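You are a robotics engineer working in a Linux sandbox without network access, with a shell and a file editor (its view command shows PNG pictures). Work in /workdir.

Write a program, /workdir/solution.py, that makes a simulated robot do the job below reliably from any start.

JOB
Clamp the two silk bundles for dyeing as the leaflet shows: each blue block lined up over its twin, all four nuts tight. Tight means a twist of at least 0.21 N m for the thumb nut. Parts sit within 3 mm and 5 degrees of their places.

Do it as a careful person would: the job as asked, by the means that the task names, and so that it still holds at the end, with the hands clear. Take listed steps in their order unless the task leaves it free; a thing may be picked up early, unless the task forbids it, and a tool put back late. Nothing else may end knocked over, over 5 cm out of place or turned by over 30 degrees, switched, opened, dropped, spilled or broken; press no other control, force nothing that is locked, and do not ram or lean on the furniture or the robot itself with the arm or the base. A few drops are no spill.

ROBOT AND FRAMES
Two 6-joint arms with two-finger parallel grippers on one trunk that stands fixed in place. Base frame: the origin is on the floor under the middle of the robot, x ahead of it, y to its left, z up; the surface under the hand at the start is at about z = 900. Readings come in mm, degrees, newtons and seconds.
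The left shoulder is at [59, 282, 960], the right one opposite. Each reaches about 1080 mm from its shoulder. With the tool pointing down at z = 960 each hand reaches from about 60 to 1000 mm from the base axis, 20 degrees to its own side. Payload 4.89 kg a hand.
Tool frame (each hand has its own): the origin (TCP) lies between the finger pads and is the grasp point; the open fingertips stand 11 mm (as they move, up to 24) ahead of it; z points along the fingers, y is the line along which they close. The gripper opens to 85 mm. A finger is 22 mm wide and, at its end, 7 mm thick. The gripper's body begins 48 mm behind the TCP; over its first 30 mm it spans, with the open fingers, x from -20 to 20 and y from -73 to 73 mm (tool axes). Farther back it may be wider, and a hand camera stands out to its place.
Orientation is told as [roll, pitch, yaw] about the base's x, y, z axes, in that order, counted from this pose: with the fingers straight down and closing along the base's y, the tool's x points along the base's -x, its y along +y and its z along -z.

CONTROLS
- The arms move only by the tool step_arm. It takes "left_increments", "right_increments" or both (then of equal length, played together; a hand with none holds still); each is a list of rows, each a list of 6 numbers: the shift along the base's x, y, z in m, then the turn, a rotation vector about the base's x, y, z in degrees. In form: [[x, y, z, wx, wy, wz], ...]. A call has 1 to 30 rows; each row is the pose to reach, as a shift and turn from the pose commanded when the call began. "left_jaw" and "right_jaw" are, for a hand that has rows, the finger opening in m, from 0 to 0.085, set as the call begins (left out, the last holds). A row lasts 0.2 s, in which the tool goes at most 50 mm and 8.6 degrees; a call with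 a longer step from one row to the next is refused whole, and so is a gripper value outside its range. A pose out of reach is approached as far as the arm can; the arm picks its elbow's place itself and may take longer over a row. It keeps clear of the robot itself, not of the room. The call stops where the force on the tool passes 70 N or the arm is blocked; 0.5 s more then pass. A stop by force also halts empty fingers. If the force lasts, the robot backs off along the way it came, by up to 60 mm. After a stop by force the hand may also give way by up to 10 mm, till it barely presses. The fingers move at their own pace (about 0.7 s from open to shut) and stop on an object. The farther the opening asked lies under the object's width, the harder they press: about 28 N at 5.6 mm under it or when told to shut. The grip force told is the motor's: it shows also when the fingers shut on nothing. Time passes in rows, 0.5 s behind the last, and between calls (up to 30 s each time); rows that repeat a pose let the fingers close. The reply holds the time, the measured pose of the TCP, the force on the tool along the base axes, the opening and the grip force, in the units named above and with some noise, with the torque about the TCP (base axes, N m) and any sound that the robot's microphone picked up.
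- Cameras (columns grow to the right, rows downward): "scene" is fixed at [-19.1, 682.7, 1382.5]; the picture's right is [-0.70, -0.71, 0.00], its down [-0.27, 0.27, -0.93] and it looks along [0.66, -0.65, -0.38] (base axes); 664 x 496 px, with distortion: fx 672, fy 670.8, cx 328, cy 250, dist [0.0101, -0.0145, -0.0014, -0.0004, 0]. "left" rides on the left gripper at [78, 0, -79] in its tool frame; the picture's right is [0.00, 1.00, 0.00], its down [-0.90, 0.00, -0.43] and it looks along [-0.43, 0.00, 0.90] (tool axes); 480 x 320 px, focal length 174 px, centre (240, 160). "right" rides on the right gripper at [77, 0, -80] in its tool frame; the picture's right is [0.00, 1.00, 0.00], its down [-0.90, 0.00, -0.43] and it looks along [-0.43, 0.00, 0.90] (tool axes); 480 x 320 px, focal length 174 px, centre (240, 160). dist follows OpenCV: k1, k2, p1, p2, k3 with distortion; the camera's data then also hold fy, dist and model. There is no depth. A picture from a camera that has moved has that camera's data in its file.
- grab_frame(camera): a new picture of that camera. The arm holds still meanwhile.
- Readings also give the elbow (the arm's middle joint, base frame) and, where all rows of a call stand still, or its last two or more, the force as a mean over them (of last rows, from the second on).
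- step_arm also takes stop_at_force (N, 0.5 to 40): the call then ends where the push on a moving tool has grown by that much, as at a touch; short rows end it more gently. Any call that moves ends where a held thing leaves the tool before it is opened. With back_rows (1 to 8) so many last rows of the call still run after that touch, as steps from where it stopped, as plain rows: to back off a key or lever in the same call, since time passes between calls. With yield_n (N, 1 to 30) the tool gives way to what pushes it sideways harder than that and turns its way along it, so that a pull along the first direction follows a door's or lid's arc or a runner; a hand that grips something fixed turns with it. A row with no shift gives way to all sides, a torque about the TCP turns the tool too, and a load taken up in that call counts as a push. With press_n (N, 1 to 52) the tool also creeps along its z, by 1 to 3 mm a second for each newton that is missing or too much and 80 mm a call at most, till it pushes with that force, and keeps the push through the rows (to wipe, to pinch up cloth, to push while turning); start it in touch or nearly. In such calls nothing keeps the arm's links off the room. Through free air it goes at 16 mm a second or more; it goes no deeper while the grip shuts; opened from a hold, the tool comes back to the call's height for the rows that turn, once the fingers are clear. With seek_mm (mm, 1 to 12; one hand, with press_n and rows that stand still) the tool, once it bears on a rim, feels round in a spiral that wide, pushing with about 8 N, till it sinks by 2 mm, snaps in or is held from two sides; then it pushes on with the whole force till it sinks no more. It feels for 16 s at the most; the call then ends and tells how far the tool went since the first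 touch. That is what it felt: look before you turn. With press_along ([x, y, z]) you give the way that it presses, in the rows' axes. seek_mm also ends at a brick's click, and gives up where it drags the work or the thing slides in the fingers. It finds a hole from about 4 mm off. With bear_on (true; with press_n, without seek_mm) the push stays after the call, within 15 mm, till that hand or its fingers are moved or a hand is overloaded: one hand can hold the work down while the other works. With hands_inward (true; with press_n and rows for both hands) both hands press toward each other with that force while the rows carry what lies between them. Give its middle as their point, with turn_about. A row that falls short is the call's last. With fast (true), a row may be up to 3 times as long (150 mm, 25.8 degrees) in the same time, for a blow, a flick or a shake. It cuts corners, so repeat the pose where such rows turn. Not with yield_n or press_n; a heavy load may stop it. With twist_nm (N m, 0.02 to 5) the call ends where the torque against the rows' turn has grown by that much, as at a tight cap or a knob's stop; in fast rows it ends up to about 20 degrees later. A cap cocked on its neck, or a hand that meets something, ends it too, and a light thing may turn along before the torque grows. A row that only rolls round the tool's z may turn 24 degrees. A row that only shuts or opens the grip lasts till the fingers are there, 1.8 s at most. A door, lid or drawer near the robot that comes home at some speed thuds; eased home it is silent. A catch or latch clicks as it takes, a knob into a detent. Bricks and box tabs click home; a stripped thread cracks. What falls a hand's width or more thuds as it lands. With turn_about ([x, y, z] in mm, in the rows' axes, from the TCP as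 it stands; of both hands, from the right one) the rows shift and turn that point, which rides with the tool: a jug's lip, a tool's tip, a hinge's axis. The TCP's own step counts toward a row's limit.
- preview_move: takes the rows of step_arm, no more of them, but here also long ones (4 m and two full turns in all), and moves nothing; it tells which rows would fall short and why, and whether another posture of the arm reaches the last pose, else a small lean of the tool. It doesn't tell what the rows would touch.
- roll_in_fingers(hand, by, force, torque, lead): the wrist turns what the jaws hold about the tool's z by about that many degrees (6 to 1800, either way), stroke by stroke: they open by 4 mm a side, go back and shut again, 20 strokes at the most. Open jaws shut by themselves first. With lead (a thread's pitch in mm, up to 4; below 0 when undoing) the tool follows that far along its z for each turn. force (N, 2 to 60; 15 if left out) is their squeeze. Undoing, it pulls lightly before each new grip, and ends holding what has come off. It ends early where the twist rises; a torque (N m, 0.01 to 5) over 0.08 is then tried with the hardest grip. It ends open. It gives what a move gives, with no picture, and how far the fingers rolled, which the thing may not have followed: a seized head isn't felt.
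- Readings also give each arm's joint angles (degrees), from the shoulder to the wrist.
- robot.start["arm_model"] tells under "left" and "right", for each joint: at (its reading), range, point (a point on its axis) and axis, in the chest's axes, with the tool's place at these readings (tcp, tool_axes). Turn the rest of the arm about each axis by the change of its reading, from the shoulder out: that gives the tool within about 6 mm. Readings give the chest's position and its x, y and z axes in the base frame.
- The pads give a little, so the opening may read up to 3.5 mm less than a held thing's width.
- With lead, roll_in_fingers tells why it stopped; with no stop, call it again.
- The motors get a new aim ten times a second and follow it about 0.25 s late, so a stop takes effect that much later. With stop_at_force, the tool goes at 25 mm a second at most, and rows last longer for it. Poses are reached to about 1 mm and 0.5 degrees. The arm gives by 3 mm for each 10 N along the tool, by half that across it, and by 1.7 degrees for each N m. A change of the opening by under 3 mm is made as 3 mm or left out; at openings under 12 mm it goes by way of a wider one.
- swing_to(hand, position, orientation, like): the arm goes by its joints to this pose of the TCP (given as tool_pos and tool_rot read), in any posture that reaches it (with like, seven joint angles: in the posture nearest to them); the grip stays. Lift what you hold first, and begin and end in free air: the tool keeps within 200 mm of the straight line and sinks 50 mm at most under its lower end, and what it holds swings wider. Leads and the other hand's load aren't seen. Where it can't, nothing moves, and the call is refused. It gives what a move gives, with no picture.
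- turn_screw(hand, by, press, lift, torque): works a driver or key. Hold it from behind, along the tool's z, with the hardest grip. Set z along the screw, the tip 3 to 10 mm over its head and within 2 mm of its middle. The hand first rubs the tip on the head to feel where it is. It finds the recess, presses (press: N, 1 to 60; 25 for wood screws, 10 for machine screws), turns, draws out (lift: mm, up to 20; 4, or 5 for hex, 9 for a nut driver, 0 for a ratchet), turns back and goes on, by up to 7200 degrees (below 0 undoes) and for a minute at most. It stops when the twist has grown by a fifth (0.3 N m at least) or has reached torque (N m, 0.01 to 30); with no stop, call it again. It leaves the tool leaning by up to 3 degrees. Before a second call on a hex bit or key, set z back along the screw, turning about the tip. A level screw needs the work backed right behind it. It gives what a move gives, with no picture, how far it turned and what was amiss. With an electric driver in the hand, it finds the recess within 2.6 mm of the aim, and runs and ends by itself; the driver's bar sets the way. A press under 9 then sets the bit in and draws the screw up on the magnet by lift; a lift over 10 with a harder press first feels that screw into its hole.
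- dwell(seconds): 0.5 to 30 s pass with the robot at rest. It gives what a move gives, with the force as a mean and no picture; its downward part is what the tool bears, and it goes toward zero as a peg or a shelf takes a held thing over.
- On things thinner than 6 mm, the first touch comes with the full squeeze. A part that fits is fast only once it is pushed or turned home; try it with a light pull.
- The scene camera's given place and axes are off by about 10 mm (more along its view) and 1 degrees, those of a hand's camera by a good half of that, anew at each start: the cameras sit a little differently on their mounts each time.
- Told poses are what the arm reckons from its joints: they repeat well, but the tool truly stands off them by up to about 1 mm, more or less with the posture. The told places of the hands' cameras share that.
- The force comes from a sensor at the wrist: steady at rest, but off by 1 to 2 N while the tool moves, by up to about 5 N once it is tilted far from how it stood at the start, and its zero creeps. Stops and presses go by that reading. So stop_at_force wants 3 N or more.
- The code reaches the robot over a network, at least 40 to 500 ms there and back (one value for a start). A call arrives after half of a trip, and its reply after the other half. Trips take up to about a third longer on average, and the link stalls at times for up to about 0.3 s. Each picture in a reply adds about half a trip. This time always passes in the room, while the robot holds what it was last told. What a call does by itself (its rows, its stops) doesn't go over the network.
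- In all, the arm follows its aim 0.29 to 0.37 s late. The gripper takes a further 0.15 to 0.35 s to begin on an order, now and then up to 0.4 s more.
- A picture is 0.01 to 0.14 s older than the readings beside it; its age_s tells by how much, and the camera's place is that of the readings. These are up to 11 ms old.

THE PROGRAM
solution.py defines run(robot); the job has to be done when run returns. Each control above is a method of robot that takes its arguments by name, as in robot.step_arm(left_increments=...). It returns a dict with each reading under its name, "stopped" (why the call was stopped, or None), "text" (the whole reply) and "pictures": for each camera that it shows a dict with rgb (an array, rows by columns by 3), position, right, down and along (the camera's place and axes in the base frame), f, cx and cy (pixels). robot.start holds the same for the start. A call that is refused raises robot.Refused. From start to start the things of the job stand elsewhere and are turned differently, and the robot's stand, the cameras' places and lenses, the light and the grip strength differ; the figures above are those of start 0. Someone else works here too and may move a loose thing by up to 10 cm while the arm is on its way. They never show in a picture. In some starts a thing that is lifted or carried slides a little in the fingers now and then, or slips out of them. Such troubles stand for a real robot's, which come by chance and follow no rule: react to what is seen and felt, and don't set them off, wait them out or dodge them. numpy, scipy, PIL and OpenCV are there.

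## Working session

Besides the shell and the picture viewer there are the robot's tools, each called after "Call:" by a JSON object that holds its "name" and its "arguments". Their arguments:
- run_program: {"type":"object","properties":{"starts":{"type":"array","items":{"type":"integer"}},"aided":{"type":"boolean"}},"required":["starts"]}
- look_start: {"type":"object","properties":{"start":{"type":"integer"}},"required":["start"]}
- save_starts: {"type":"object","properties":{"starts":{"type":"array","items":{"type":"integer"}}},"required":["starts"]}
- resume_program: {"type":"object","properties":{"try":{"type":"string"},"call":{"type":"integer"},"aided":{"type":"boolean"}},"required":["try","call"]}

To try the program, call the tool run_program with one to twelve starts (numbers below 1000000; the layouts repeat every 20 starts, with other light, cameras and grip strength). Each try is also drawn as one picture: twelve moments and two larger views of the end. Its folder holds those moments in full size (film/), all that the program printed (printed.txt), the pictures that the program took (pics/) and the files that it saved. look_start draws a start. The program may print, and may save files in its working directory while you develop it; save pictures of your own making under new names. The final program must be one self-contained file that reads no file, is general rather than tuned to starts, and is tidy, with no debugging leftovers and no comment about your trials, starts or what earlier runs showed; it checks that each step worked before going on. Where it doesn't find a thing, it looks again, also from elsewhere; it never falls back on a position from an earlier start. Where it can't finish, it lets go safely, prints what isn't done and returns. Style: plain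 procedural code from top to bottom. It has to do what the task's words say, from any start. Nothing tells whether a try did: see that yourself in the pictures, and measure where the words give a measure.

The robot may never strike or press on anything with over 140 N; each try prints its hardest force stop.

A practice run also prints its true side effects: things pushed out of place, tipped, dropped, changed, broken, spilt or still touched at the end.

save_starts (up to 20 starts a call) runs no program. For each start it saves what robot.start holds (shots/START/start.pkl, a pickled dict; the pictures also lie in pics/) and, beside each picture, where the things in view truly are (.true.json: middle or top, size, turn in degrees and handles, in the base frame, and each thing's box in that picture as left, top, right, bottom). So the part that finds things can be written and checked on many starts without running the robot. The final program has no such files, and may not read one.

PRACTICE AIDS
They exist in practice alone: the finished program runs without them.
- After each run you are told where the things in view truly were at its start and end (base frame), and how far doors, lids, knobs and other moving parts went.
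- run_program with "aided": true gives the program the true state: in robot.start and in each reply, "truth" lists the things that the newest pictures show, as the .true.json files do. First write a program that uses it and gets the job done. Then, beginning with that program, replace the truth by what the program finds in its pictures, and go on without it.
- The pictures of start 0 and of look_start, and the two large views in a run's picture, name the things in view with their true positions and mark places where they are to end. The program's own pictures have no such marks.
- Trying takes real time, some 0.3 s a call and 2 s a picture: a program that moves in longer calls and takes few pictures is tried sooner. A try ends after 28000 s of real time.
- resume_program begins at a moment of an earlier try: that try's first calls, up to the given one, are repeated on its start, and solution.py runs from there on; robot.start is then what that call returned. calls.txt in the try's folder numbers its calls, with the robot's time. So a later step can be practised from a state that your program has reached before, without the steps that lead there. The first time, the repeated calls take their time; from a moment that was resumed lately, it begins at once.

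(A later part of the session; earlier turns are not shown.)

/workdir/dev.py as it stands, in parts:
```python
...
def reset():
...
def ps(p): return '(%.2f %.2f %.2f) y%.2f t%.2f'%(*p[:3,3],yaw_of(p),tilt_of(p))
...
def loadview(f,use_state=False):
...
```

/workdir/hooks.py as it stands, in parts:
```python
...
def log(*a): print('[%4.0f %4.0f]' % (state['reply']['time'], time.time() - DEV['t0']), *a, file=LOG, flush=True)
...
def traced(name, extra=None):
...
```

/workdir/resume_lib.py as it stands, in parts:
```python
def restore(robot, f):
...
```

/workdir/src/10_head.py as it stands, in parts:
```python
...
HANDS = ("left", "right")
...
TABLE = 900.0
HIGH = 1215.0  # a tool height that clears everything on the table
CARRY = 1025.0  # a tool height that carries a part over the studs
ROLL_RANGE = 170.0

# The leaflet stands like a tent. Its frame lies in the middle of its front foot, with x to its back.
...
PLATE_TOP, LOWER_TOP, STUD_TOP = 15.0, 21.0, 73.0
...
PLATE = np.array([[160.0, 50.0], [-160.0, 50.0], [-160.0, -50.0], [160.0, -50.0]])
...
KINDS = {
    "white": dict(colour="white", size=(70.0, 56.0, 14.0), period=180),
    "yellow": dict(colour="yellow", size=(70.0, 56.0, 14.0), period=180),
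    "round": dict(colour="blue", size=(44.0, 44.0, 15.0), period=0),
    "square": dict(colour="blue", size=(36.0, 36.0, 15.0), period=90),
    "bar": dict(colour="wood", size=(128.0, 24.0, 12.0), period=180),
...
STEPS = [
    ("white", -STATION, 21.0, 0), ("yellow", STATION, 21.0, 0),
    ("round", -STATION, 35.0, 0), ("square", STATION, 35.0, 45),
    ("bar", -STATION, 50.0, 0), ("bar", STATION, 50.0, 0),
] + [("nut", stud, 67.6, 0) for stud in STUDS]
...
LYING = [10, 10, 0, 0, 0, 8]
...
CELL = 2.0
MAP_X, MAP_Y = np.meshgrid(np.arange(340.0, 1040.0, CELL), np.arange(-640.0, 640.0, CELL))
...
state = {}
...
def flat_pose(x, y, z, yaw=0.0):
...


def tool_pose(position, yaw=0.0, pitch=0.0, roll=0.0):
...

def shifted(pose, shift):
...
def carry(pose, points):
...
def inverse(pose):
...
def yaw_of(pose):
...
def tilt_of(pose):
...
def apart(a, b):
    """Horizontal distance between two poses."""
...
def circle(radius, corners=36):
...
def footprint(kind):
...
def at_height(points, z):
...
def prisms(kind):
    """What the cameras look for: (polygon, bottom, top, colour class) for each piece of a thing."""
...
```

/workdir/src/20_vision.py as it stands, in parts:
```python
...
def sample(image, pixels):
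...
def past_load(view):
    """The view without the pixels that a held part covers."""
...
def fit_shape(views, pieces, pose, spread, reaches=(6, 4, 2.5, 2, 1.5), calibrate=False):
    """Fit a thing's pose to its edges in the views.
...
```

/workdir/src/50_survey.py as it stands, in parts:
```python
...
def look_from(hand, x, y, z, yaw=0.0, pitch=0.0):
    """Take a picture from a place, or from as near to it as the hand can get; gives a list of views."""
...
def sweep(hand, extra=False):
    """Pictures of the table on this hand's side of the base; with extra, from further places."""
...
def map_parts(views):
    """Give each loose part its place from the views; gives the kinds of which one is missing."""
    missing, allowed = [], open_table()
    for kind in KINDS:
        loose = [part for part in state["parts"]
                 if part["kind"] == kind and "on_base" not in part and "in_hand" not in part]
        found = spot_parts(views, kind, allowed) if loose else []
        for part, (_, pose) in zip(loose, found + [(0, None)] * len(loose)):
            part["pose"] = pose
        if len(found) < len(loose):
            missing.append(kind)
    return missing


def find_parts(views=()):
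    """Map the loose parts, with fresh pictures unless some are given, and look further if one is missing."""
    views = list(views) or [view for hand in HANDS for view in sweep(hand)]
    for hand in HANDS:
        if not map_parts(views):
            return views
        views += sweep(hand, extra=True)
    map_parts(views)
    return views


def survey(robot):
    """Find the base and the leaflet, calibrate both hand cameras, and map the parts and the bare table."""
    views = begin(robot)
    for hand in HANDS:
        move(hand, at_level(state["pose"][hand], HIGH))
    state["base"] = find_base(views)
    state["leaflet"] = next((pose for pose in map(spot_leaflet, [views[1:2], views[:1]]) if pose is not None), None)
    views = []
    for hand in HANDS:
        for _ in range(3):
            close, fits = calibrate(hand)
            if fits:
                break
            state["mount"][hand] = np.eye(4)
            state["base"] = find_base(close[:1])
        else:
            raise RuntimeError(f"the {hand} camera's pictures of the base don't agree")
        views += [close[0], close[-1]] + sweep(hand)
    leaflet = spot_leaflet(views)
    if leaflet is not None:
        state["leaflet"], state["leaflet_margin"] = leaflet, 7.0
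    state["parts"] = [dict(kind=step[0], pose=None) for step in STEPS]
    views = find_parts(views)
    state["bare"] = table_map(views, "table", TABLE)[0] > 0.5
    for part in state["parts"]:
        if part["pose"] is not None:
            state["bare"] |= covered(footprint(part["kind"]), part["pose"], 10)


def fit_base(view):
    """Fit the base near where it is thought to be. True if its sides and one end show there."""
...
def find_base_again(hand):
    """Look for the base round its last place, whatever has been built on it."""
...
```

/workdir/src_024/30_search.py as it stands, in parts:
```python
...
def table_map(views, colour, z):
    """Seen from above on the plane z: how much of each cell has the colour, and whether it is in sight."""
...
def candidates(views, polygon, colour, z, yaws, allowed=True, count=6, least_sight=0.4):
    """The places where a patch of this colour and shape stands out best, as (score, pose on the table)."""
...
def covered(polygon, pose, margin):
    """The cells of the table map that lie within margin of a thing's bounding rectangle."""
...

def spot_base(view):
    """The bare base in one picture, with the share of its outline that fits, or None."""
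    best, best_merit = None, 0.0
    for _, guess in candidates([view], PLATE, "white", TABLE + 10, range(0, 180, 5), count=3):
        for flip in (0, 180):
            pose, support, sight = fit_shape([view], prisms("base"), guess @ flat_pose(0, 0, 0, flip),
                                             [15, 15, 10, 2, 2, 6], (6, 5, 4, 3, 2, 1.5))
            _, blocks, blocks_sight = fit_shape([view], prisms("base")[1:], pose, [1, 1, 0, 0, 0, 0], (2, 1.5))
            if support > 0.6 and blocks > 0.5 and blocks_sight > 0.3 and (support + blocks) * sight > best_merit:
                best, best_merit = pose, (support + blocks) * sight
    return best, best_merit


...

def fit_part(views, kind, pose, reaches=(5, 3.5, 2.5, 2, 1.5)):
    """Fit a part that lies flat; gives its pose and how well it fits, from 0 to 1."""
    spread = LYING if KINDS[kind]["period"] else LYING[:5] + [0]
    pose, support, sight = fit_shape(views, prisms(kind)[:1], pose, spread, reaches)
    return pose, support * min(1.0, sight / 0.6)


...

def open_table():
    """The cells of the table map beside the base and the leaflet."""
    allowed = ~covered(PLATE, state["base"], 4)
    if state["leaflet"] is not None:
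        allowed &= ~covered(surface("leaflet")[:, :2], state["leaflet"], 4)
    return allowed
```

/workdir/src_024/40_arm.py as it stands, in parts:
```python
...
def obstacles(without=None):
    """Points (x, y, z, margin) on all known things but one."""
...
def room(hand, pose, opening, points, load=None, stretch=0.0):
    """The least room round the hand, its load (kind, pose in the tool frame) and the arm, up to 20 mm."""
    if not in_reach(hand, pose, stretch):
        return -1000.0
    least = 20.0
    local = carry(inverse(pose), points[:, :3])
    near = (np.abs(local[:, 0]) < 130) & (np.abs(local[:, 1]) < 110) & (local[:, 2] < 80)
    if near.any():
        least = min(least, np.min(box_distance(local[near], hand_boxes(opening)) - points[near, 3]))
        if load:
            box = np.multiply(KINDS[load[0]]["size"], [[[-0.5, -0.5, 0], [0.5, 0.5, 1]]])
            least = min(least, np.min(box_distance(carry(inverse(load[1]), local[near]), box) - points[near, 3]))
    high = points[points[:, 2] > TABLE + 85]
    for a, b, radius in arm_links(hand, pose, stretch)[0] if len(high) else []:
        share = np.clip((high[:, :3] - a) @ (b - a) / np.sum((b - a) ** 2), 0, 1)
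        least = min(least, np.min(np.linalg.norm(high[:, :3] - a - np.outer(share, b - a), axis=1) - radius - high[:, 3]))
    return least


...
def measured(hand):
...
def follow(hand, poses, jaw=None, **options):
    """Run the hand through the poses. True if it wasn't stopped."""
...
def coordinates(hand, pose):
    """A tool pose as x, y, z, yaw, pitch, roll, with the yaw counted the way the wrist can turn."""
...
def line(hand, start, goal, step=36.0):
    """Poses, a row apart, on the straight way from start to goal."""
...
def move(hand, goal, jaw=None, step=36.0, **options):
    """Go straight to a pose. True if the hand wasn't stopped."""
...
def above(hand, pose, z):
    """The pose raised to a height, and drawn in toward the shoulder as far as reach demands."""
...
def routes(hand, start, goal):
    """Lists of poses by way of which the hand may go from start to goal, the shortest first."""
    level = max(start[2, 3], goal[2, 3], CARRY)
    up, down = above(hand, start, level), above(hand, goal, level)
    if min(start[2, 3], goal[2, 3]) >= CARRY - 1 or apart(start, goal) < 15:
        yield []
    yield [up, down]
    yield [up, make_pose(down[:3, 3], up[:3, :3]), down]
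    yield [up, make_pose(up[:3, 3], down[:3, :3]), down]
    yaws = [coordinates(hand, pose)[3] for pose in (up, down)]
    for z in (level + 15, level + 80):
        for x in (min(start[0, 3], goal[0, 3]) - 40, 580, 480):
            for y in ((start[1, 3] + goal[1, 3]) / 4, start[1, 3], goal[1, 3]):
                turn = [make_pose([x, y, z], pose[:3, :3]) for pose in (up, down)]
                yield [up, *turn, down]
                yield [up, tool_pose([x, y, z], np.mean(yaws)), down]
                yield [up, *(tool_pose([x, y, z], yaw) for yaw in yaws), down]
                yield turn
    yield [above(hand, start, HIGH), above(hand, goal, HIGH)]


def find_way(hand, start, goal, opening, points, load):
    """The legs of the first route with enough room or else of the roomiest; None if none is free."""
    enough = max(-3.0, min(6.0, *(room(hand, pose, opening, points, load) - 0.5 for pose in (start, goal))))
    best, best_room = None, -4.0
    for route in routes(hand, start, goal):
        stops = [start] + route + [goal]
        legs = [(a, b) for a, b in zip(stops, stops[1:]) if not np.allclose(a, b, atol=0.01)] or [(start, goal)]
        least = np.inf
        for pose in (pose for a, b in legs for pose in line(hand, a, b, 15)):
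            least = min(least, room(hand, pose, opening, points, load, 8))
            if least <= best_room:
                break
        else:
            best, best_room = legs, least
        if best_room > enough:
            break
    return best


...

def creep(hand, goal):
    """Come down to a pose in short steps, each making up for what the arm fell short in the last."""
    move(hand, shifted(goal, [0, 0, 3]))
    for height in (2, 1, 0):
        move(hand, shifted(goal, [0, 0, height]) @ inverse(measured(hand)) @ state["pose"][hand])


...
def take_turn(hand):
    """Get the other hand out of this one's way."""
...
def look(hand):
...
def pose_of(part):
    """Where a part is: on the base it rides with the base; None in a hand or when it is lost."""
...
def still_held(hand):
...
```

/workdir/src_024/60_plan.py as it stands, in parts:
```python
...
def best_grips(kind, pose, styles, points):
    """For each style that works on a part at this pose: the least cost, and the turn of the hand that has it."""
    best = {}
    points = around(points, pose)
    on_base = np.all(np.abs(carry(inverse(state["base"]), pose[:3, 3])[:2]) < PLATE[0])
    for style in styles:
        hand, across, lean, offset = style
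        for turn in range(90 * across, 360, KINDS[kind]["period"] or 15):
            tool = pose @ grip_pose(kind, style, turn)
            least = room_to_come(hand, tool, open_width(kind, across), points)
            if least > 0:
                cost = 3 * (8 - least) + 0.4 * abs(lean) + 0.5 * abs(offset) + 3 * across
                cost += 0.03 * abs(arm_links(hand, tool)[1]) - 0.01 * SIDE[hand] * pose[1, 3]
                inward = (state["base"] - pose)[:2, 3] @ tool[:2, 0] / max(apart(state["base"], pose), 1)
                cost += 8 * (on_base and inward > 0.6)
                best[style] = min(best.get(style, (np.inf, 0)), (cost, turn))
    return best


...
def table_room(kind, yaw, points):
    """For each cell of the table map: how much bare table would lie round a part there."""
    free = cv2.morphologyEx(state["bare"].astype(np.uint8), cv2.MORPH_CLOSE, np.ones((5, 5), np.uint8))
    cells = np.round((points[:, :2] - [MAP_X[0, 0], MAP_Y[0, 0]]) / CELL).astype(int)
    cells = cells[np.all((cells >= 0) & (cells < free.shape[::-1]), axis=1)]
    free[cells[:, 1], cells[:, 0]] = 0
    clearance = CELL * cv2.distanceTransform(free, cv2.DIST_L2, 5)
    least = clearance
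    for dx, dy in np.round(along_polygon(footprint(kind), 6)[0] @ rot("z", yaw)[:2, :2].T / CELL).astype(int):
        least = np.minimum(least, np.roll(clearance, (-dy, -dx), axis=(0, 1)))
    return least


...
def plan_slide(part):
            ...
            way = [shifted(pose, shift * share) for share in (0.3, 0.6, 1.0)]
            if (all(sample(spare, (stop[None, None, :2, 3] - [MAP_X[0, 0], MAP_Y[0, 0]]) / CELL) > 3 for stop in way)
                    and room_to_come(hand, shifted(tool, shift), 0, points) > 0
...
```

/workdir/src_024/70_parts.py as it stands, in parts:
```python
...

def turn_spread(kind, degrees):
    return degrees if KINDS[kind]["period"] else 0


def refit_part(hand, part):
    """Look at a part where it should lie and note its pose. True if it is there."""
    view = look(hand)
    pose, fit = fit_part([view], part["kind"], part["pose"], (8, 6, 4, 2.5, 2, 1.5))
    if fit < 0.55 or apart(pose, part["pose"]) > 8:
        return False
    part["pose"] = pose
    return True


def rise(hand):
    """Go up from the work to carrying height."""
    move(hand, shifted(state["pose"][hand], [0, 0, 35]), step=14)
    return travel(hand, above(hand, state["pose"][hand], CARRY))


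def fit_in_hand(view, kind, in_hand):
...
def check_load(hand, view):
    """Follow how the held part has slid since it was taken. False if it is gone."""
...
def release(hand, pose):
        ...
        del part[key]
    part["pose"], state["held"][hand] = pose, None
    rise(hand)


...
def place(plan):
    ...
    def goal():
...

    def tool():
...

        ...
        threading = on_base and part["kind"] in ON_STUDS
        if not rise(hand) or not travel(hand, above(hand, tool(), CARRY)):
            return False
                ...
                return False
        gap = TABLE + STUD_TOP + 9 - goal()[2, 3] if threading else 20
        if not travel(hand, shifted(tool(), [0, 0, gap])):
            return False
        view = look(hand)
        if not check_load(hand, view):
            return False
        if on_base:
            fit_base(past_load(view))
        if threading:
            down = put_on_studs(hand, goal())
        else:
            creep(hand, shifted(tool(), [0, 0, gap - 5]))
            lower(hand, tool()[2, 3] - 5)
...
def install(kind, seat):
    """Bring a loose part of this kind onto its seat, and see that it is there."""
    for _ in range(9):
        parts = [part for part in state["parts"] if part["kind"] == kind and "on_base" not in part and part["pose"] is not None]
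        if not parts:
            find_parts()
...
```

View /workdir/v/a.png

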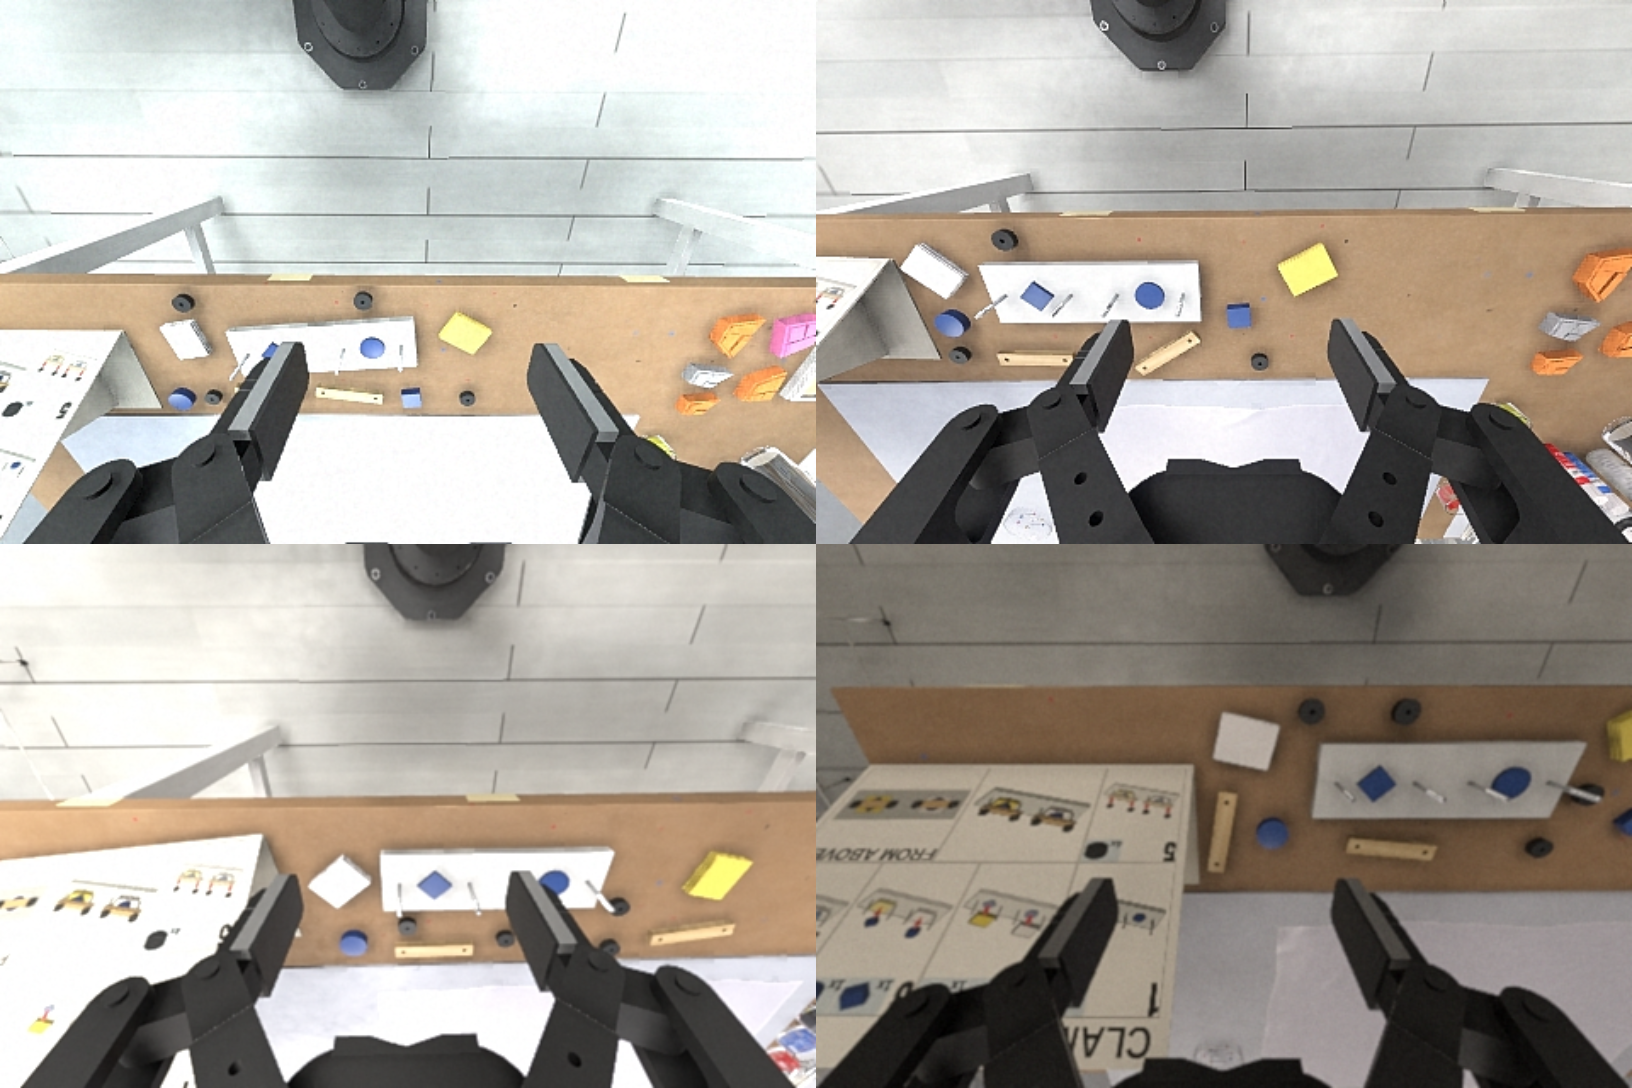

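```bash
cd /workdir && python3 - <<'EOF'
def sub(p, old, new):
    s=open(p).read(); assert s.count(old)==1,(p,old[:60],s.count(old)); open(p,'w').write(s.replace(old,new))
def between(p,a,b):
    s=open(p).read(); i=s.index(a); return s[i:s.index(b,i)]

sub('src/10_head.py','''CARRY = 1025.0  # a tool height that carries a part over the studs
''','''CARRY = 1025.0  # a tool height that carries a part over the studs
LIFT = 35.0  # how far over the table a part is carried where there is room: it clears the loose parts
''')

# ---- arm
p='src/40_arm.py'
sub(p,'''    least = 20.0
    local =''','''    least = min(20.0, carry(pose, [[100, 20, -58], [100, -20, -58]])[:, 2].min() - TABLE)  # the camera's corners
    local =''')
sub(p,'''    if min(start[2, 3], goal[2, 3]) >= CARRY - 1 or apart(start, goal) < 15:
''','''    if min(start[2, 3], goal[2, 3]) >= CARRY - 1 or apart(start, goal) < 15 or state["held"][hand]:
''')
sub(p,between(p,'def find_way','def creep'),'''def hazard_map(kind):
    """For each cell of the table map: how badly a part would land if it slipped out there."""
    ground = np.where(state["bare"], 0.0, 20.0)
    ground[covered(PLATE, state["base"], 10)] = 5.0
    for part in state["parts"]:
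        if part.get("pose") is not None:
            ground[covered(footprint(part["kind"]), part["pose"], 0)] = 8.0
    return np.float32(1 + cv2.blur(ground, (int(KINDS[kind]["size"][1] / CELL) + 10,) * 2))


def low_routes(hand, start, goal):
    """Routes that keep the held part just over the table and come to the base from its side, the safest first."""
    part, base = state["held"][hand], state["base"]
    hazard, beside = hazard_map(part["kind"]), PLATE[0, 1] + KINDS[part["kind"]]["size"][1] / 2 + 5
    a, b = coordinates(hand, start), coordinates(hand, goal)
    b[2] += TABLE + LIFT - (goal @ part["in_hand"])[2, 3]
    first, last = (carry(inverse(base), pose[:3, 3])[:2] for pose in (start, goal))
    paths = []
    for side in (1, -1):
        end = [last[0], side * beside] if over_plate(goal) else last
        for lane in side * (beside + np.array([0, 15, 35, 60, 85])):
            for x in np.linspace(first[0], last[0], 3):
                path = carry(base, at_height([first, [x, lane], [last[0], lane], end], 0))[:, :2]
                lengths = np.r_[0, np.cumsum(np.linalg.norm(np.diff(path, axis=0), axis=1) + 0.1)]
                trace = np.array([np.interp(np.arange(0, lengths[-1], 5), lengths, column) for column in path.T]).T
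                paths.append((on_map(hazard, trace).sum(), path, lengths / lengths[-1]))
    for _, path, shares in sorted(paths, key=lambda entry: entry[0]):
        for turned in (shares, np.zeros(4), np.ones(4)):
            stops = [tool_pose([*point, max(a[2], b[2])], *(a + share * (b - a))[3:]) for point, share in zip(path, turned)]
            yield stops + [tool_pose([*path[-1], max(b[2], goal[2, 3])], *b[3:])]


def find_way(hand, goal, options, jaw=None):
    """The stops of the first of these routes that has enough room, or else of the roomiest."""
    start, points, held = state["pose"][hand], obstacles(), state["held"][hand]
    opening, load = max(state["jaw"][hand], jaw or 0), held and (held["kind"], held["in_hand"])
    enough = max(-3.0, min(6.0, *(room(hand, pose, opening, points, load) - 0.5 for pose in (start, goal))))
    best, best_room = None, -4.0
    for route in options:
        stops, least = [start] + route + [goal], np.inf
        for pose in (pose for a, b in zip(stops, stops[1:]) for pose in line(hand, a, b, 15)):
            least = min(least, room(hand, pose, opening, points, load, 8))
            if least <= best_room:
                break
        else:
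            best, best_room = stops, least
        if best_room > enough:
            break
    if best is None:
        raise RuntimeError(f"the {hand} hand has no free way")
    return best


def go_by(hand, stops, jaw=None):
    """Go through free air from stop to stop. False if a held part got away."""
    legs = [(a, b) for a, b in zip(stops, stops[1:]) if not np.allclose(a, b, atol=0.01)] or [(stops[0], stops[-1])]
    arrived = follow(hand, [pose for a, b in legs for pose in line(hand, a, b) + [b]], jaw)
    if state["held"][hand] and not still_held(hand):
        return False
    if not arrived:
        raise RuntimeError(f"the {hand} hand was stopped on its way: {state['reply']['stopped']}")
    off = inverse(state["pose"][hand]) @ measured(hand)
    if np.linalg.norm(off[:3, 3]) > 1.3 or Rotation.from_matrix(off[:3, :3]).magnitude() > np.radians(0.7):
        state["pose"][hand] = measured(hand)
    return True


def travel(hand, goal, jaw=None):
    """Go to a pose by a free way. False if a held part got away."""
    return go_by(hand, find_way(hand, goal, routes(hand, state["pose"][hand], goal), jaw), jaw)


def bring_near(hand, goal):
    """Carry the held part, low if there is room, till one straight move is left to a pose. False if it got away."""
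    start, high = state["pose"][hand], above(hand, goal, CARRY)
    low = list(low_routes(hand, start, goal)) if apart(start, goal) > 30 else []
    return go_by(hand, find_way(hand, goal, low + [route + [high] for route in routes(hand, start, high)])[:-1])


''')

# ---- search
p='src/30_search.py'
sub(p,'''def spot_base(view):''','''def on_map(layer, points):
    """A layer of the table map, read at these points."""
    cells = (np.asarray(points)[None, :, :2] - [MAP_X[0, 0], MAP_Y[0, 0]]) / CELL
    return cv2.remap(layer, np.float32(cells), None, cv2.INTER_LINEAR, borderMode=cv2.BORDER_REPLICATE)[0]


def over_plate(pose):
    return np.all(np.abs(carry(inverse(state["base"]), pose[:3, 3])[:2]) < PLATE[0])


def spot_base(view):''')
sub(p,'''def open_table():''','''def fit_askew(views, kind, place):
    """Fit a part that lies near a place, at any height and tilt; gives its pose and how well it fits."""
    spread = [12, 12, 12, 12, 12, turn_spread(kind, 15)]
    twins = [pose_of(part) for part in state["parts"] if KINDS[part["kind"]]["colour"] == KINDS[kind]["colour"]]
    fits = [(flat_pose(place[0, 3] + dx, place[1, 3] + dy, TABLE + z, yaw), 0.0)
            for dx, dy in [(0, 0), *circle(18, 6), *circle(36, 10)] for z in (5, 20, 35)
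            for yaw in range(0, KINDS[kind]["period"] or 1, 30)]
    for count, reaches in ((len(fits), (16, 12, 8, 5)), (25, (6, 4, 2.5, 2, 1.5)), (5, (3, 2, 1.5))):
        fitted = [fit_shape(views, prisms(kind)[:1], pose, spread, reaches) for pose, _ in fits[:count]]
        fits = sorted([(pose, support * min(1.0, sight / 0.6)) for pose, support, sight in fitted
                       if tilt_of(pose) < 45 and carry(pose, at_height(footprint(kind), 0))[:, 2].min() > TABLE - 6
                       and all(twin is None or np.linalg.norm((twin - pose)[:3, 3]) > 10 for twin in twins)],
                      key=lambda entry: -entry[1])
    return fits[0] if fits else (None, 0.0)


def open_table():''')

# ---- survey
p='src/50_survey.py'
sub(p,between(p,'def find_parts','def survey'),'''def search_askew(part, views):
    """Look closely, from several sides, where a missing part may lie on top of something else; note its pose."""
    kind, allowed = part["kind"], open_table() | covered(PLATE, state["base"], 4)
    for other in state["parts"]:
        if KINDS[other["kind"]]["colour"] == KINDS[kind]["colour"] and pose_of(other) is not None:
            allowed &= ~covered(footprint(other["kind"]), pose_of(other), 0)
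    patches = candidates(views, footprint(kind), KINDS[kind]["colour"], TABLE + 22,
                         range(0, KINDS[kind]["period"] or 1, 15), allowed, 2)
    for place in [part["last_place"]] * ("last_place" in part) + [pose for _, pose in patches]:
        hand = "left" if place[1, 3] > state["base"][1, 3] - 150 else "right"
        take_turn(hand)
        close = [view for yaw in (90, 0, -90) for view in look_from(hand, *place[:2, 3], CARRY + 25, yaw)]
        pose, fit = fit_askew(close, kind, place) if len(close) > 1 else (None, 0.0)
        if fit > 0.6:
            part["pose"] = part["last_place"] = pose
            return


def find_parts(views=()):
    """Map the loose parts, with fresh pictures unless some are given, and look further if one is missing."""
    views = list(views) or [view for hand in HANDS for view in sweep(hand)]
    for hand in HANDS:
        if not map_parts(views):
            return views
        views += sweep(hand, extra=True)
    for part in map_parts(views):
        search_askew(part, views)
    return views


''')
s=open(p).read()
s=s.replace('''[part["last_place"]] * ("last_place" in part) + [pose for _, pose in patches]''','''part["last_places"] + [pose for _, pose in patches]''')
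s=s.replace('''part["pose"] = part["last_place"] = pose''','''part.update(pose=pose, last_places=[pose])''')
s=s.replace('''dict(kind=step[0], pose=None)''','''dict(kind=step[0], pose=None, last_places=[])''')
open(p,'w').write(s)
sub(p,'''gives the kinds of which one is missing."""''','''gives the parts that are missing."""''')
sub(p,'''        if len(found) < len(loose):
            missing.append(kind)
''','''        missing += loose[len(found):]
''')
sub(p,'''    state["bare"] = table_map(views, "table", TABLE)[0] > 0.5
''','''    bare = np.uint8(table_map(views, "table", TABLE)[0] > 0.5)
    state["bare"] = cv2.morphologyEx(bare, cv2.MORPH_CLOSE, np.ones((5, 5), np.uint8)) > 0
''')

# ---- plan
p='src/60_plan.py'
sub(p,'''    free = cv2.morphologyEx(state["bare"].astype(np.uint8), cv2.MORPH_CLOSE, np.ones((5, 5), np.uint8))
''','''    free = np.uint8(state["bare"])
''')
sub(p,'''    on_base = np.all(np.abs(carry(inverse(state["base"]), pose[:3, 3])[:2]) < PLATE[0])
''','')
sub(p,'8 * (on_base and inward > 0.6)','8 * (over_plate(pose) and inward > 0.6)')
sub(p,'''all(sample(spare, (stop[None, None, :2, 3] - [MAP_X[0, 0], MAP_Y[0, 0]]) / CELL) > 3 for stop in way)''','''on_map(spare, [stop[:2, 3] for stop in way]).min() > 3''')

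# ---- parts
p='src/70_parts.py'
sub(p,'''def turn_spread(kind, degrees):
    return degrees if KINDS[kind]["period"] else 0


''','')
sub('src/30_search.py','def fit_part(','''def turn_spread(kind, degrees):
    return degrees if KINDS[kind]["period"] else 0


def fit_part(''')
sub('src/30_search.py','''    spread = LYING if KINDS[kind]["period"] else LYING[:5] + [0]
''','''    spread = LYING[:5] + [turn_spread(kind, LYING[5])]
''')
sub(p,between(p,'def refit_part','def rise'),'''def refit_part(hand, part):
    """Look at a part where it should lie and note its pose. True if it is there.

    One poor picture is overruled once a new search has found the part at the same place.
    """
    view = look(hand)
    pose, fit = fit_part([view], part["kind"], part["pose"], (8, 6, 4, 2.5, 2, 1.5))
    if fit > 0.55 and apart(pose, part["pose"]) < 8:
        part["pose"] = pose
    elif not any(apart(place, part["pose"]) < 2 for place in part["doubted"]):
        part["doubted"].append(part["pose"])
        return False
    return True


''')
sub('src/50_survey.py','last_places=[])','last_places=[], doubted=[])')
sub(p,'''    move(hand, shifted(state["pose"][hand], [0, 0, 35]), step=14)
''','''    move(hand, shifted(state["pose"][hand], [0, 0, LIFT]), step=14)
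''')
sub(p,'''    part["pose"], state["held"][hand] = pose, None
''','''    part.update(pose=pose, last_places=[state["pose"][hand]], doubted=[])
    state["held"][hand] = None
''')
sub(p,between(p,'''        if not rise(hand) or not travel(hand, above(hand, tool(), CARRY)):''','''        view = look(hand)
        if not check_load(hand, view):
            return False
        if on_base:
'''),'''        gap = TABLE + STUD_TOP + 9 - goal()[2, 3] if threading else 20
        move(hand, shifted(state["pose"][hand], [0, 0, LIFT]), step=14)
        if not still_held(hand) or not bring_near(hand, shifted(tool(), [0, 0, gap])):
            return False
        view = look(hand)
        if not check_load(hand, view):
            return False
        if on_base and not fit_base(past_load(view)):
            find_base_again(hand)
        if not travel(hand, shifted(tool(), [0, 0, gap])):
            return False
''')
sub(p,'''    """Bring a loose part of this kind onto its seat, and see that it is there."""
''','''    """Bring a loose part of this kind onto its seat, and see that it is there."""
    if any(pose_of(part) is None for part in state["parts"]):
        find_parts()
''')
EOF
cat resume_lib.py; cat build_exp.sh; tail -n 8 hooks.py; grep -n "find_way" -r src *.py | grep -v solution
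```

```text
def restore(robot, f):
    keep = pickle.load(open(f, 'rb'))[4]
    state.update(keep)
    state.update(robot=robot, reply=robot.start, surfaces={})
    for hand in HANDS:
        if state["held"][hand] is None or np.linalg.norm((state["pose"][hand] - measured(hand))[:3, 3]) > 1.5:
            state["pose"][hand] = measured(hand)


def truth_near(hand, kind):
    DEV['truth'] = state["robot"].grab_frame(camera=hand).get('truth')
    return true_of(kind, state["pose"][hand])
#!/bin/bash
cd /workdir; cat src/*.py hooks.py resume_lib.py exp.py > solution.py; python -m py_compile solution.py
    if 'truth' in state['robot'].start:
        DEV['truth'] = state["robot"].grab_frame(camera=hand).get('truth'); log('   nut', stud, true_of('nut', state['pose'][hand]))
    return r
_play2 = play
def play(hand, rows, jaw=None, **o):
    r = _play2(hand, rows, jaw, **o)
    if len(rows) == 4 and rows[0][2] > 0 and np.allclose(rows[0], rows[3]): log('   pull', reading(hand, 'wrist_force'), ps(measured(hand)))
    return r
src/40_arm.py:233:def find_way(hand, goal, options, jaw=None):
src/40_arm.py:270:    return go_by(hand, find_way(hand, goal, routes(hand, state["pose"][hand], goal), jaw), jaw)
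src/40_arm.py:277:    return go_by(hand, find_way(hand, goal, low + [route + [high] for route in routes(hand, start, high)])[:-1])
```

```bash
cd /workdir && cat > t24.py <<'EOF'
from dev import *
import time
d='runs/024_start210'
reset(); loadview(f'{d}/v070.pkl',True)
vs=[loadview(f'{d}/v{n:03d}.pkl') for n in (45,53,55)]
t=time.time()
pose,fit=fit_askew(vs,'yellow',flat_pose(700,-150,900))
print(ps(pose),carry(pose,[0,0,7]),fit,time.time()-t)
# routes
reset(); v=loadview(f'{d}/v039.pkl',True)
state['bare']=cv2.morphologyEx(np.uint8(state['bare']), cv2.MORPH_CLOSE, np.ones((5, 5), np.uint8)) > 0
part=[p for p in state['parts'] if p['kind']=='yellow'][0]
part['in_hand']=inverse(state['pose']['left'])@part['pose']; part['pose']=None; state['held']['left']=part
state['pose']['left']=shifted(state['pose']['left'],[0,0,35])
goal=shifted(state['base']@flat_pose(85,0,21,0)@inverse(part['in_hand']),[0,0,20])
t=time.time()
stops=find_way('left',goal,list(low_routes('left',state['pose']['left'],goal)))
print(time.time()-t)
for s in stops: print(ps(s))
hz=hazard_map('yellow')
im=cv2.applyColorMap(np.uint8(np.clip(hz*12,0,255)),cv2.COLORMAP_JET); im[~state['bare']]//=2
pts=np.int32([(s[:2,3]-[340,-640])/2 for s in stops]); cv2.polylines(im,[pts],False,(255,255,255),1)
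cv2.imwrite('v/a.png',cv2.resize(im.transpose(1,0,2)[::-1,::-1],None,fx=2,fy=2))
EOF
python3 t24.py
```

```text
(708.33 -169.64 912.94) y61.49 t20.29 [ 709.67 -167.62  919.5 ] 0.9166666666666666 3.894239664077759
0.19257569313049316
(591.85 253.58 957.90) y-64.17 t0.00
(591.85 253.58 957.90) y-64.17 t0.00
(662.97 55.28 957.90) y13.49 t0.00
(676.01 -146.76 957.90) y88.13 t0.00
(661.04 -147.72 957.90) y93.69 t0.00
(661.04 -147.72 963.90) y93.69 t0.00
(578.21 -153.07 963.90) y93.69 t0.00
```

View /workdir/v/a.png

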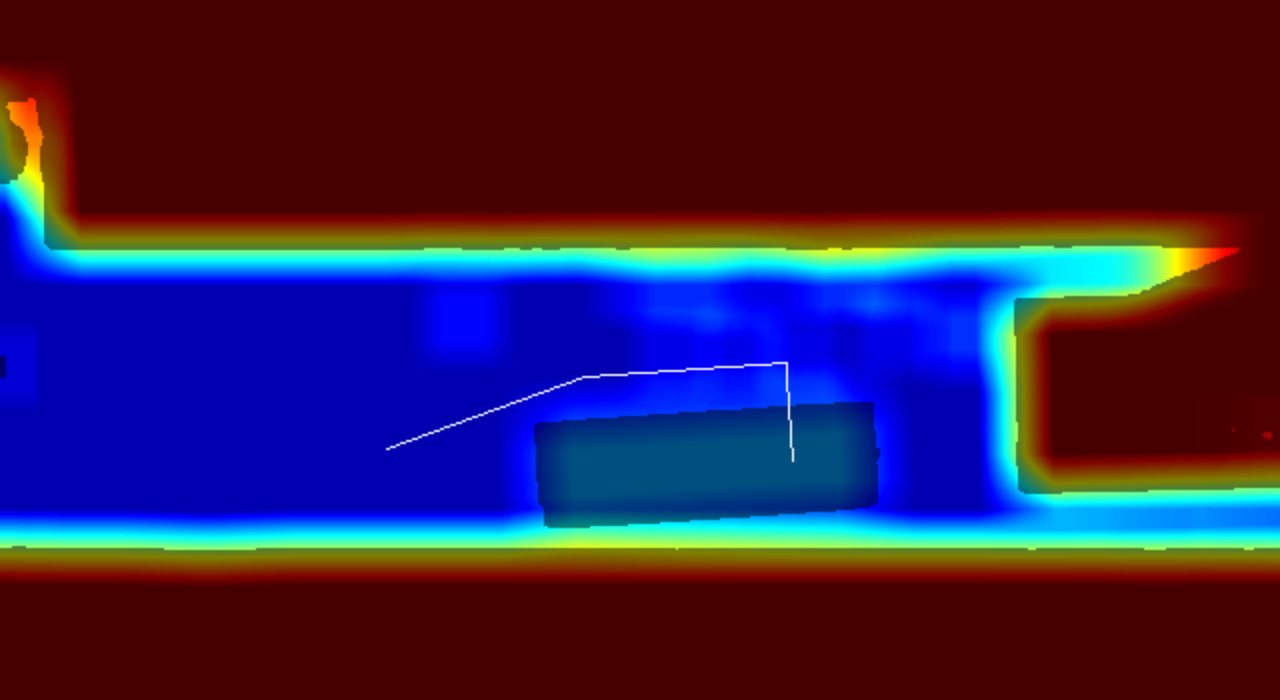

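```bash
cd /workdir && cat >> hooks.py <<'EOF'
traced('search_askew', lambda p, v: ps(p['pose'])); traced('fit_askew')
_go_by = go_by
def go_by(hand, stops, jaw=None):
    if state['held'][hand]: log('   go_by', ' '.join('(%.0f %.0f %.0f y%.0f)' % (*s[:3, 3], yaw_of(s)) for s in stops))
    return _go_by(hand, stops, jaw)
EOF
grep -n -E " 21[0-5](\.[0-9]+)? " runs/024_start210/calls.txt | cut -c1-140 | head; sed -n 1,3p runs/024_start210/calls.txt | cut -c1-200; grep -n grab_frame runs/024_start210/calls.txt | sed -n 40,42p | cut -c1-120
```

```text
132:132 212.6 s step_arm
133:133 212.6 s grab_frame
134:134 214.9 s step_arm
135:135 215.0 s grab_frame
1 1.4 s step_arm
2 2.8 s step_arm
3 9.7 s step_arm
125:125 196.8 s grab_frame
133:133 212.6 s grab_frame
135:135 215.0 s grab_frame
```

```bash
cd /workdir && cat > exp.py <<'EOF'
def upgrade():
    state['bare'] = cv2.morphologyEx(np.uint8(state['bare']), cv2.MORPH_CLOSE, np.ones((5, 5), np.uint8)) > 0
    for p in state['parts']: p.setdefault('last_places', []); p.setdefault('doubted', [])
def run(robot):
    restore(robot, '/workdir/runs/024_start210/v040.pkl'); upgrade()
    state['jaw']['left'] = 85
    y = [p for p in state['parts'] if p['kind'] == 'yellow'][0]; y['last_places'] = [flat_pose(578, -133, 1024)]
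    for kind, x, z, turn in STEPS[1:4]:
        install(kind, flat_pose(x, 0, z, turn))
EOF
./build_exp.sh
```

```text
(no output)
```

Call:
{"name": "resume_program", "arguments": {"try": "runs/024_start210", "call": 133}}

```text
start 210: the program crashed; ended at 445 s after 129 calls; force stops 0; side effects: none; picture: runs/026_start210/film.png
truly, at the start (base frame, mm): dye clamp base middle [573.0, -68.0, 936.0], turned -86.0 degrees; white silk bundle middle [565.0, -324.0, 907.0], turned 4.0 degrees; round resist block middle [705.0, -330.0, 907.0], turned -70.0 degrees; clamp bar middle [751.0, -44.0, 906.0], turned -94.0 degrees; yellow silk bundle middle [592.0, 254.0, 907.0], turned 116.0 degrees; square resist block middle [718.0, 174.0, 907.0], turned -33.0 degrees; clamp bar middle [759.0, -213.0, 906.0], turned 92.0 degrees; thumb nut middle [680.0, -37.0, 908.0], turned -51.0 degrees; thumb nut middle [688.0, -105.0, 908.0], turned 176.0 degrees; thumb nut middle [680.0, -164.0, 908.0], turned -56.0 degrees; thumb nut middle [706.0, -257.0, 908.0], turned -81.0 degrees; dyeing leaflet middle [646.0, -586.0, 1033.0], turned -89.0 degrees
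truly, at the end (base frame, mm): 
Traceback (most recent call last):
  File "solution.py", line 1661, in run
    install(kind, flat_pose(x, 0, z, turn))
    ~~~~~~~^^^^^^^^^^^^^^^^^^^^^^^^^^^^^^^^
  File "solution.py", line 1585, in g
    try: r = f(*a, **k)
             ~^^^^^^^^^
  File "solution.py", line 1380, in install
    raise RuntimeError(f"the {kind} can't be reached")
RuntimeError: the round can't be reached
```

```bash
cd /workdir && grep -v "\] look" runs/026_start210/log.txt | cut -c1-210
```

```text
[ 229  169] map_parts [v0 v1 v2 v3] -> [yellow@None nut@None] ro(705 -330 900) sq(718 174 900) ba(751 -45 900) ba(762 -214 900) nu(680 -37 900) nu(688 -105 900) nu(707 -257 900)
[ 249  187] map_parts [v0 v1 v2 v3] -> [yellow@None nut@None] ro(705 -330 900) sq(718 174 900) ba(752 -45 900) ba(762 -214 900) nu(680 -37 900) nu(688 -105 900) nu(706 -257 900)
[ 270  205] map_parts [v0 v1 v2 v3] -> [yellow@None nut@None] ro(705 -330 900) sq(718 174 900) ba(762 -214 900) ba(751 -44 900) nu(680 -37 900) nu(689 -105 900) nu(706 -257 900)
[ 290  222] fit_askew [v16 v17 v18] yellow (578.0 -133.0 1024.0) y-0.0 t0.0 -> [(641.0 -152.8 933.9) y97.9 t28.3 0.07] 
[ 307  238] fit_askew [v19 v20 v21] yellow (710.0 -168.0 900.0) y75.0 t0.0 -> [(709.2 -169.8 912.5) y61.2 t20.4 0.99] 
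[ 307  238] search_askew yellow@(709.2 -169.8 912.5) y61.2 t20.4 [v0 v1 v2 v3] -> None (709.2 -169.8 912.5) y61.2 t20.4
[ 326  253] fit_askew [v22 v23 v24] nut (950.0 598.0 900.0) y-0.0 t0.0 -> [(969.3 618.3 923.2) y-10.3 t44.2 0.42] 
[ 341  264] fit_askew [v25 v26 v27] nut (982.0 622.0 900.0) y-0.0 t0.0 -> [(973.1 624.5 919.3) y0.8 t33.4 0.46] 
[ 341  264] search_askew nut@None [v0 v1 v2 v3] -> None None
[ 341  264] find_parts -> [v0 v1 v2 v3] 
[ 341  265] plan_move [yellow@(709.2 -169.8 912.5) y61.2 t20.4] (85.0 0.0 21.0) y-0.0 t0.0 -> plan(yellow ('right', False, 0, 0) cost 3 tgt (578.2 -153.1 921.0) y93.7 t0.0 ) 
[ 350  270] refit_part right yellow@(709.2 -169.4 912.4) y60.8 t20.4 -> True 
[ 352  272] refit_part right yellow@(709.3 -169.5 912.4) y60.9 t20.4 -> True 
[ 356  274]    play right 10 {'stop_at_force': 5} (713.7 -162.8 934.2) y60.7 t20.3 F [1.4, -0.6, -2.2] T [-0.04, 0.27, -0.03] w 70.0 []
[ 359  278] fit_in_hand v30 yellow (-0.1 0.0 23.1) y-0.0 t0.0 -> [(-2.8 -0.2 24.4) y-0.0 t1.4 0.67] 
[ 359  278] pick plan(yellow ('right', False, 0, 0) cost 3 tgt (578.2 -153.1 921.0) y93.7 t0.0 ) -> True 
[ 361  279]    go_by (713 -163 969 y61) (713 -163 969 y61) (661 -148 969 y94) (661 -148 969 y94) (661 -148 969 y94) (661 -148 964 y94)
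[ 364  282] fit_in_hand v31 yellow (-2.8 -0.2 24.4) y-0.0 t1.4 -> [(-3.2 -0.2 24.6) y0.2 t1.7 0.67] 
[ 364  282] check_load right v31 -> True in_hand [-0.15  0.   22.88] seen-first [-0.36 -0.04  0.24] (660.7 -148.6 940.9) y93.5 t0.2 | 
[ 364  282] fit_base v31 -> True (573.1 -68.7 900.0) y-86.3 t0.0 
[ 364  282]    go_by (661 -148 964 y94) (579 -154 964 y94)
[ 365  284] fit_in_hand v32 yellow (-3.2 -0.2 24.6) y0.2 t1.7 -> [(-3.5 -0.1 24.9) y0.0 t1.8 0.67] 
[ 365  284] check_load right v32 -> True in_hand [-0.15  0.   22.69] seen-first [-0.7   0.06  0.5 ] (578.1 -154.2 940.8) y93.4 t0.2 | 
[ 365  284] fit_base v32 -> True (572.7 -68.5 900.0) y-86.2 t0.0 
[ 370  289] creep right (578.4 -153.5 958.7) y93.8 t0.0 -> None err [-0.54  0.18 -0.19] yaw -0.06
[ 373  291]    play right 9 {'stop_at_force': 4.0} (578.5 -152.9 944.4) y93.9 t0.2 F [-0.5, 0.1, 0.3] T [0.01, -0.09, 0.02] w 56.0 ["stopped in row 8 (right hand): the force on the tool changed by as much as wa
[ 373  291] load_level right -> 921.71 
[ 377  294] place plan(yellow ('right', False, 0, 0) cost 3 tgt (578.2 -153.1 921.0) y93.7 t0.0 ) -> True 
[ 377  294] fit_base v33 -> True (572.7 -68.5 900.0) y-86.2 t0.0 
[ 377  294] sits_right right yellow@(578.0 -153.7 921.0) y93.7 t0.0 (85.0 0.0 21.0) y180.0 t0.0 -> True (-0.3 0.4 0.0) y-0.1 t0.0 
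[ 377  294] install yellow (85.0 0.0 21.0) y-0.0 t0.0 -> None 
[ 399  313] map_parts [v34 v35 v36 v37] -> [] ro(705 -330 900) sq(718 174 900) ba(751 -45 900) ba(762 -214 900) nu(680 -37 900) nu(688 -105 900) nu(706 -257 900) nu(692 -184 900)
[ 399  313] find_parts -> [v34 v35 v36 v37] 
[ 399  314] plan_move [round@(705.1 -330.2 900.0) y-0.0 t0.0] (-85.0 0.0 35.0) y-0.0 t0.0 -> plan(round ('right', False, -24, 0) cost 21 tgt (567.0 16.3 935.0) y-11.2 t0.0 ) 
[ 405  318] refit_part right round@(704.9 -330.3 900.0) y-0.0 t0.0 -> True 
[ 406  319] refit_part right round@(705.0 -330.7 900.0) y-0.0 t0.0 -> True 
[ 411  322]    play right 10 {'stop_at_force': 5} (701.3 -325.5 927.4) y-60.1 t24.2 F [1.1, 0.8, -1.3] T [-0.22, 0.12, -0.03] w 58.0 []
[ 414  325] fit_in_hand v42 round (5.9 0.0 27.6) y-57.7 t24.0 -> [(5.6 -0.3 27.1) y-57.6 t24.5 0.73] 
[ 414  325] pick plan(round ('right', False, -24, 0) cost 21 tgt (567.0 16.3 935.0) y-11.2 t0.0 ) -> True 
[ 416  327]    go_by (702 -325 963 y-60) (702 -325 963 y-60) (682 -327 963 y-61) (658 28 963 y-71) (643 27 963 y-71) (643 27 983 y-71)
[ 419  330]    play right 17 {} (659.0 13.1 962.9) y-70.6 t24.3 F [1.5, 0.3, -2.5] T [-0.22, 0.15, -0.05] w 35.6 ['stopped in row 12 (right hand): the held thing left the tool; the commanded pose is now the mea
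[ 419  330] place plan(round ('right', False, -24, 0) cost 21 tgt (567.0 16.3 935.0) y-11.2 t0.0 ) -> False 
[ 445  353] map_parts [v43 v44 v45 v46] -> [] ro(660 -69 900) sq(718 174 900) ba(751 -45 900) ba(762 -214 900) nu(682 -34 900) nu(689 -104 900) nu(707 -257 900) nu(692 -184 900)
[ 445  353] find_parts -> [v43 v44 v45 v46] 
[ 445  356] plan_move [round@(659.8 -68.7 900.0) y-0.0 t0.0] (-85.0 0.0 35.0) y-0.0 t0.0 -> None 
[ 445  356] plan_slide round@(659.8 -68.7 900.0) y-0.0 t0.0 -> None 
[ 445  356] slide_clear round@(659.8 -68.7 900.0) y-0.0 t0.0 -> False 
[ 445  356] install RAISED RuntimeError("the round can't be reached")
```

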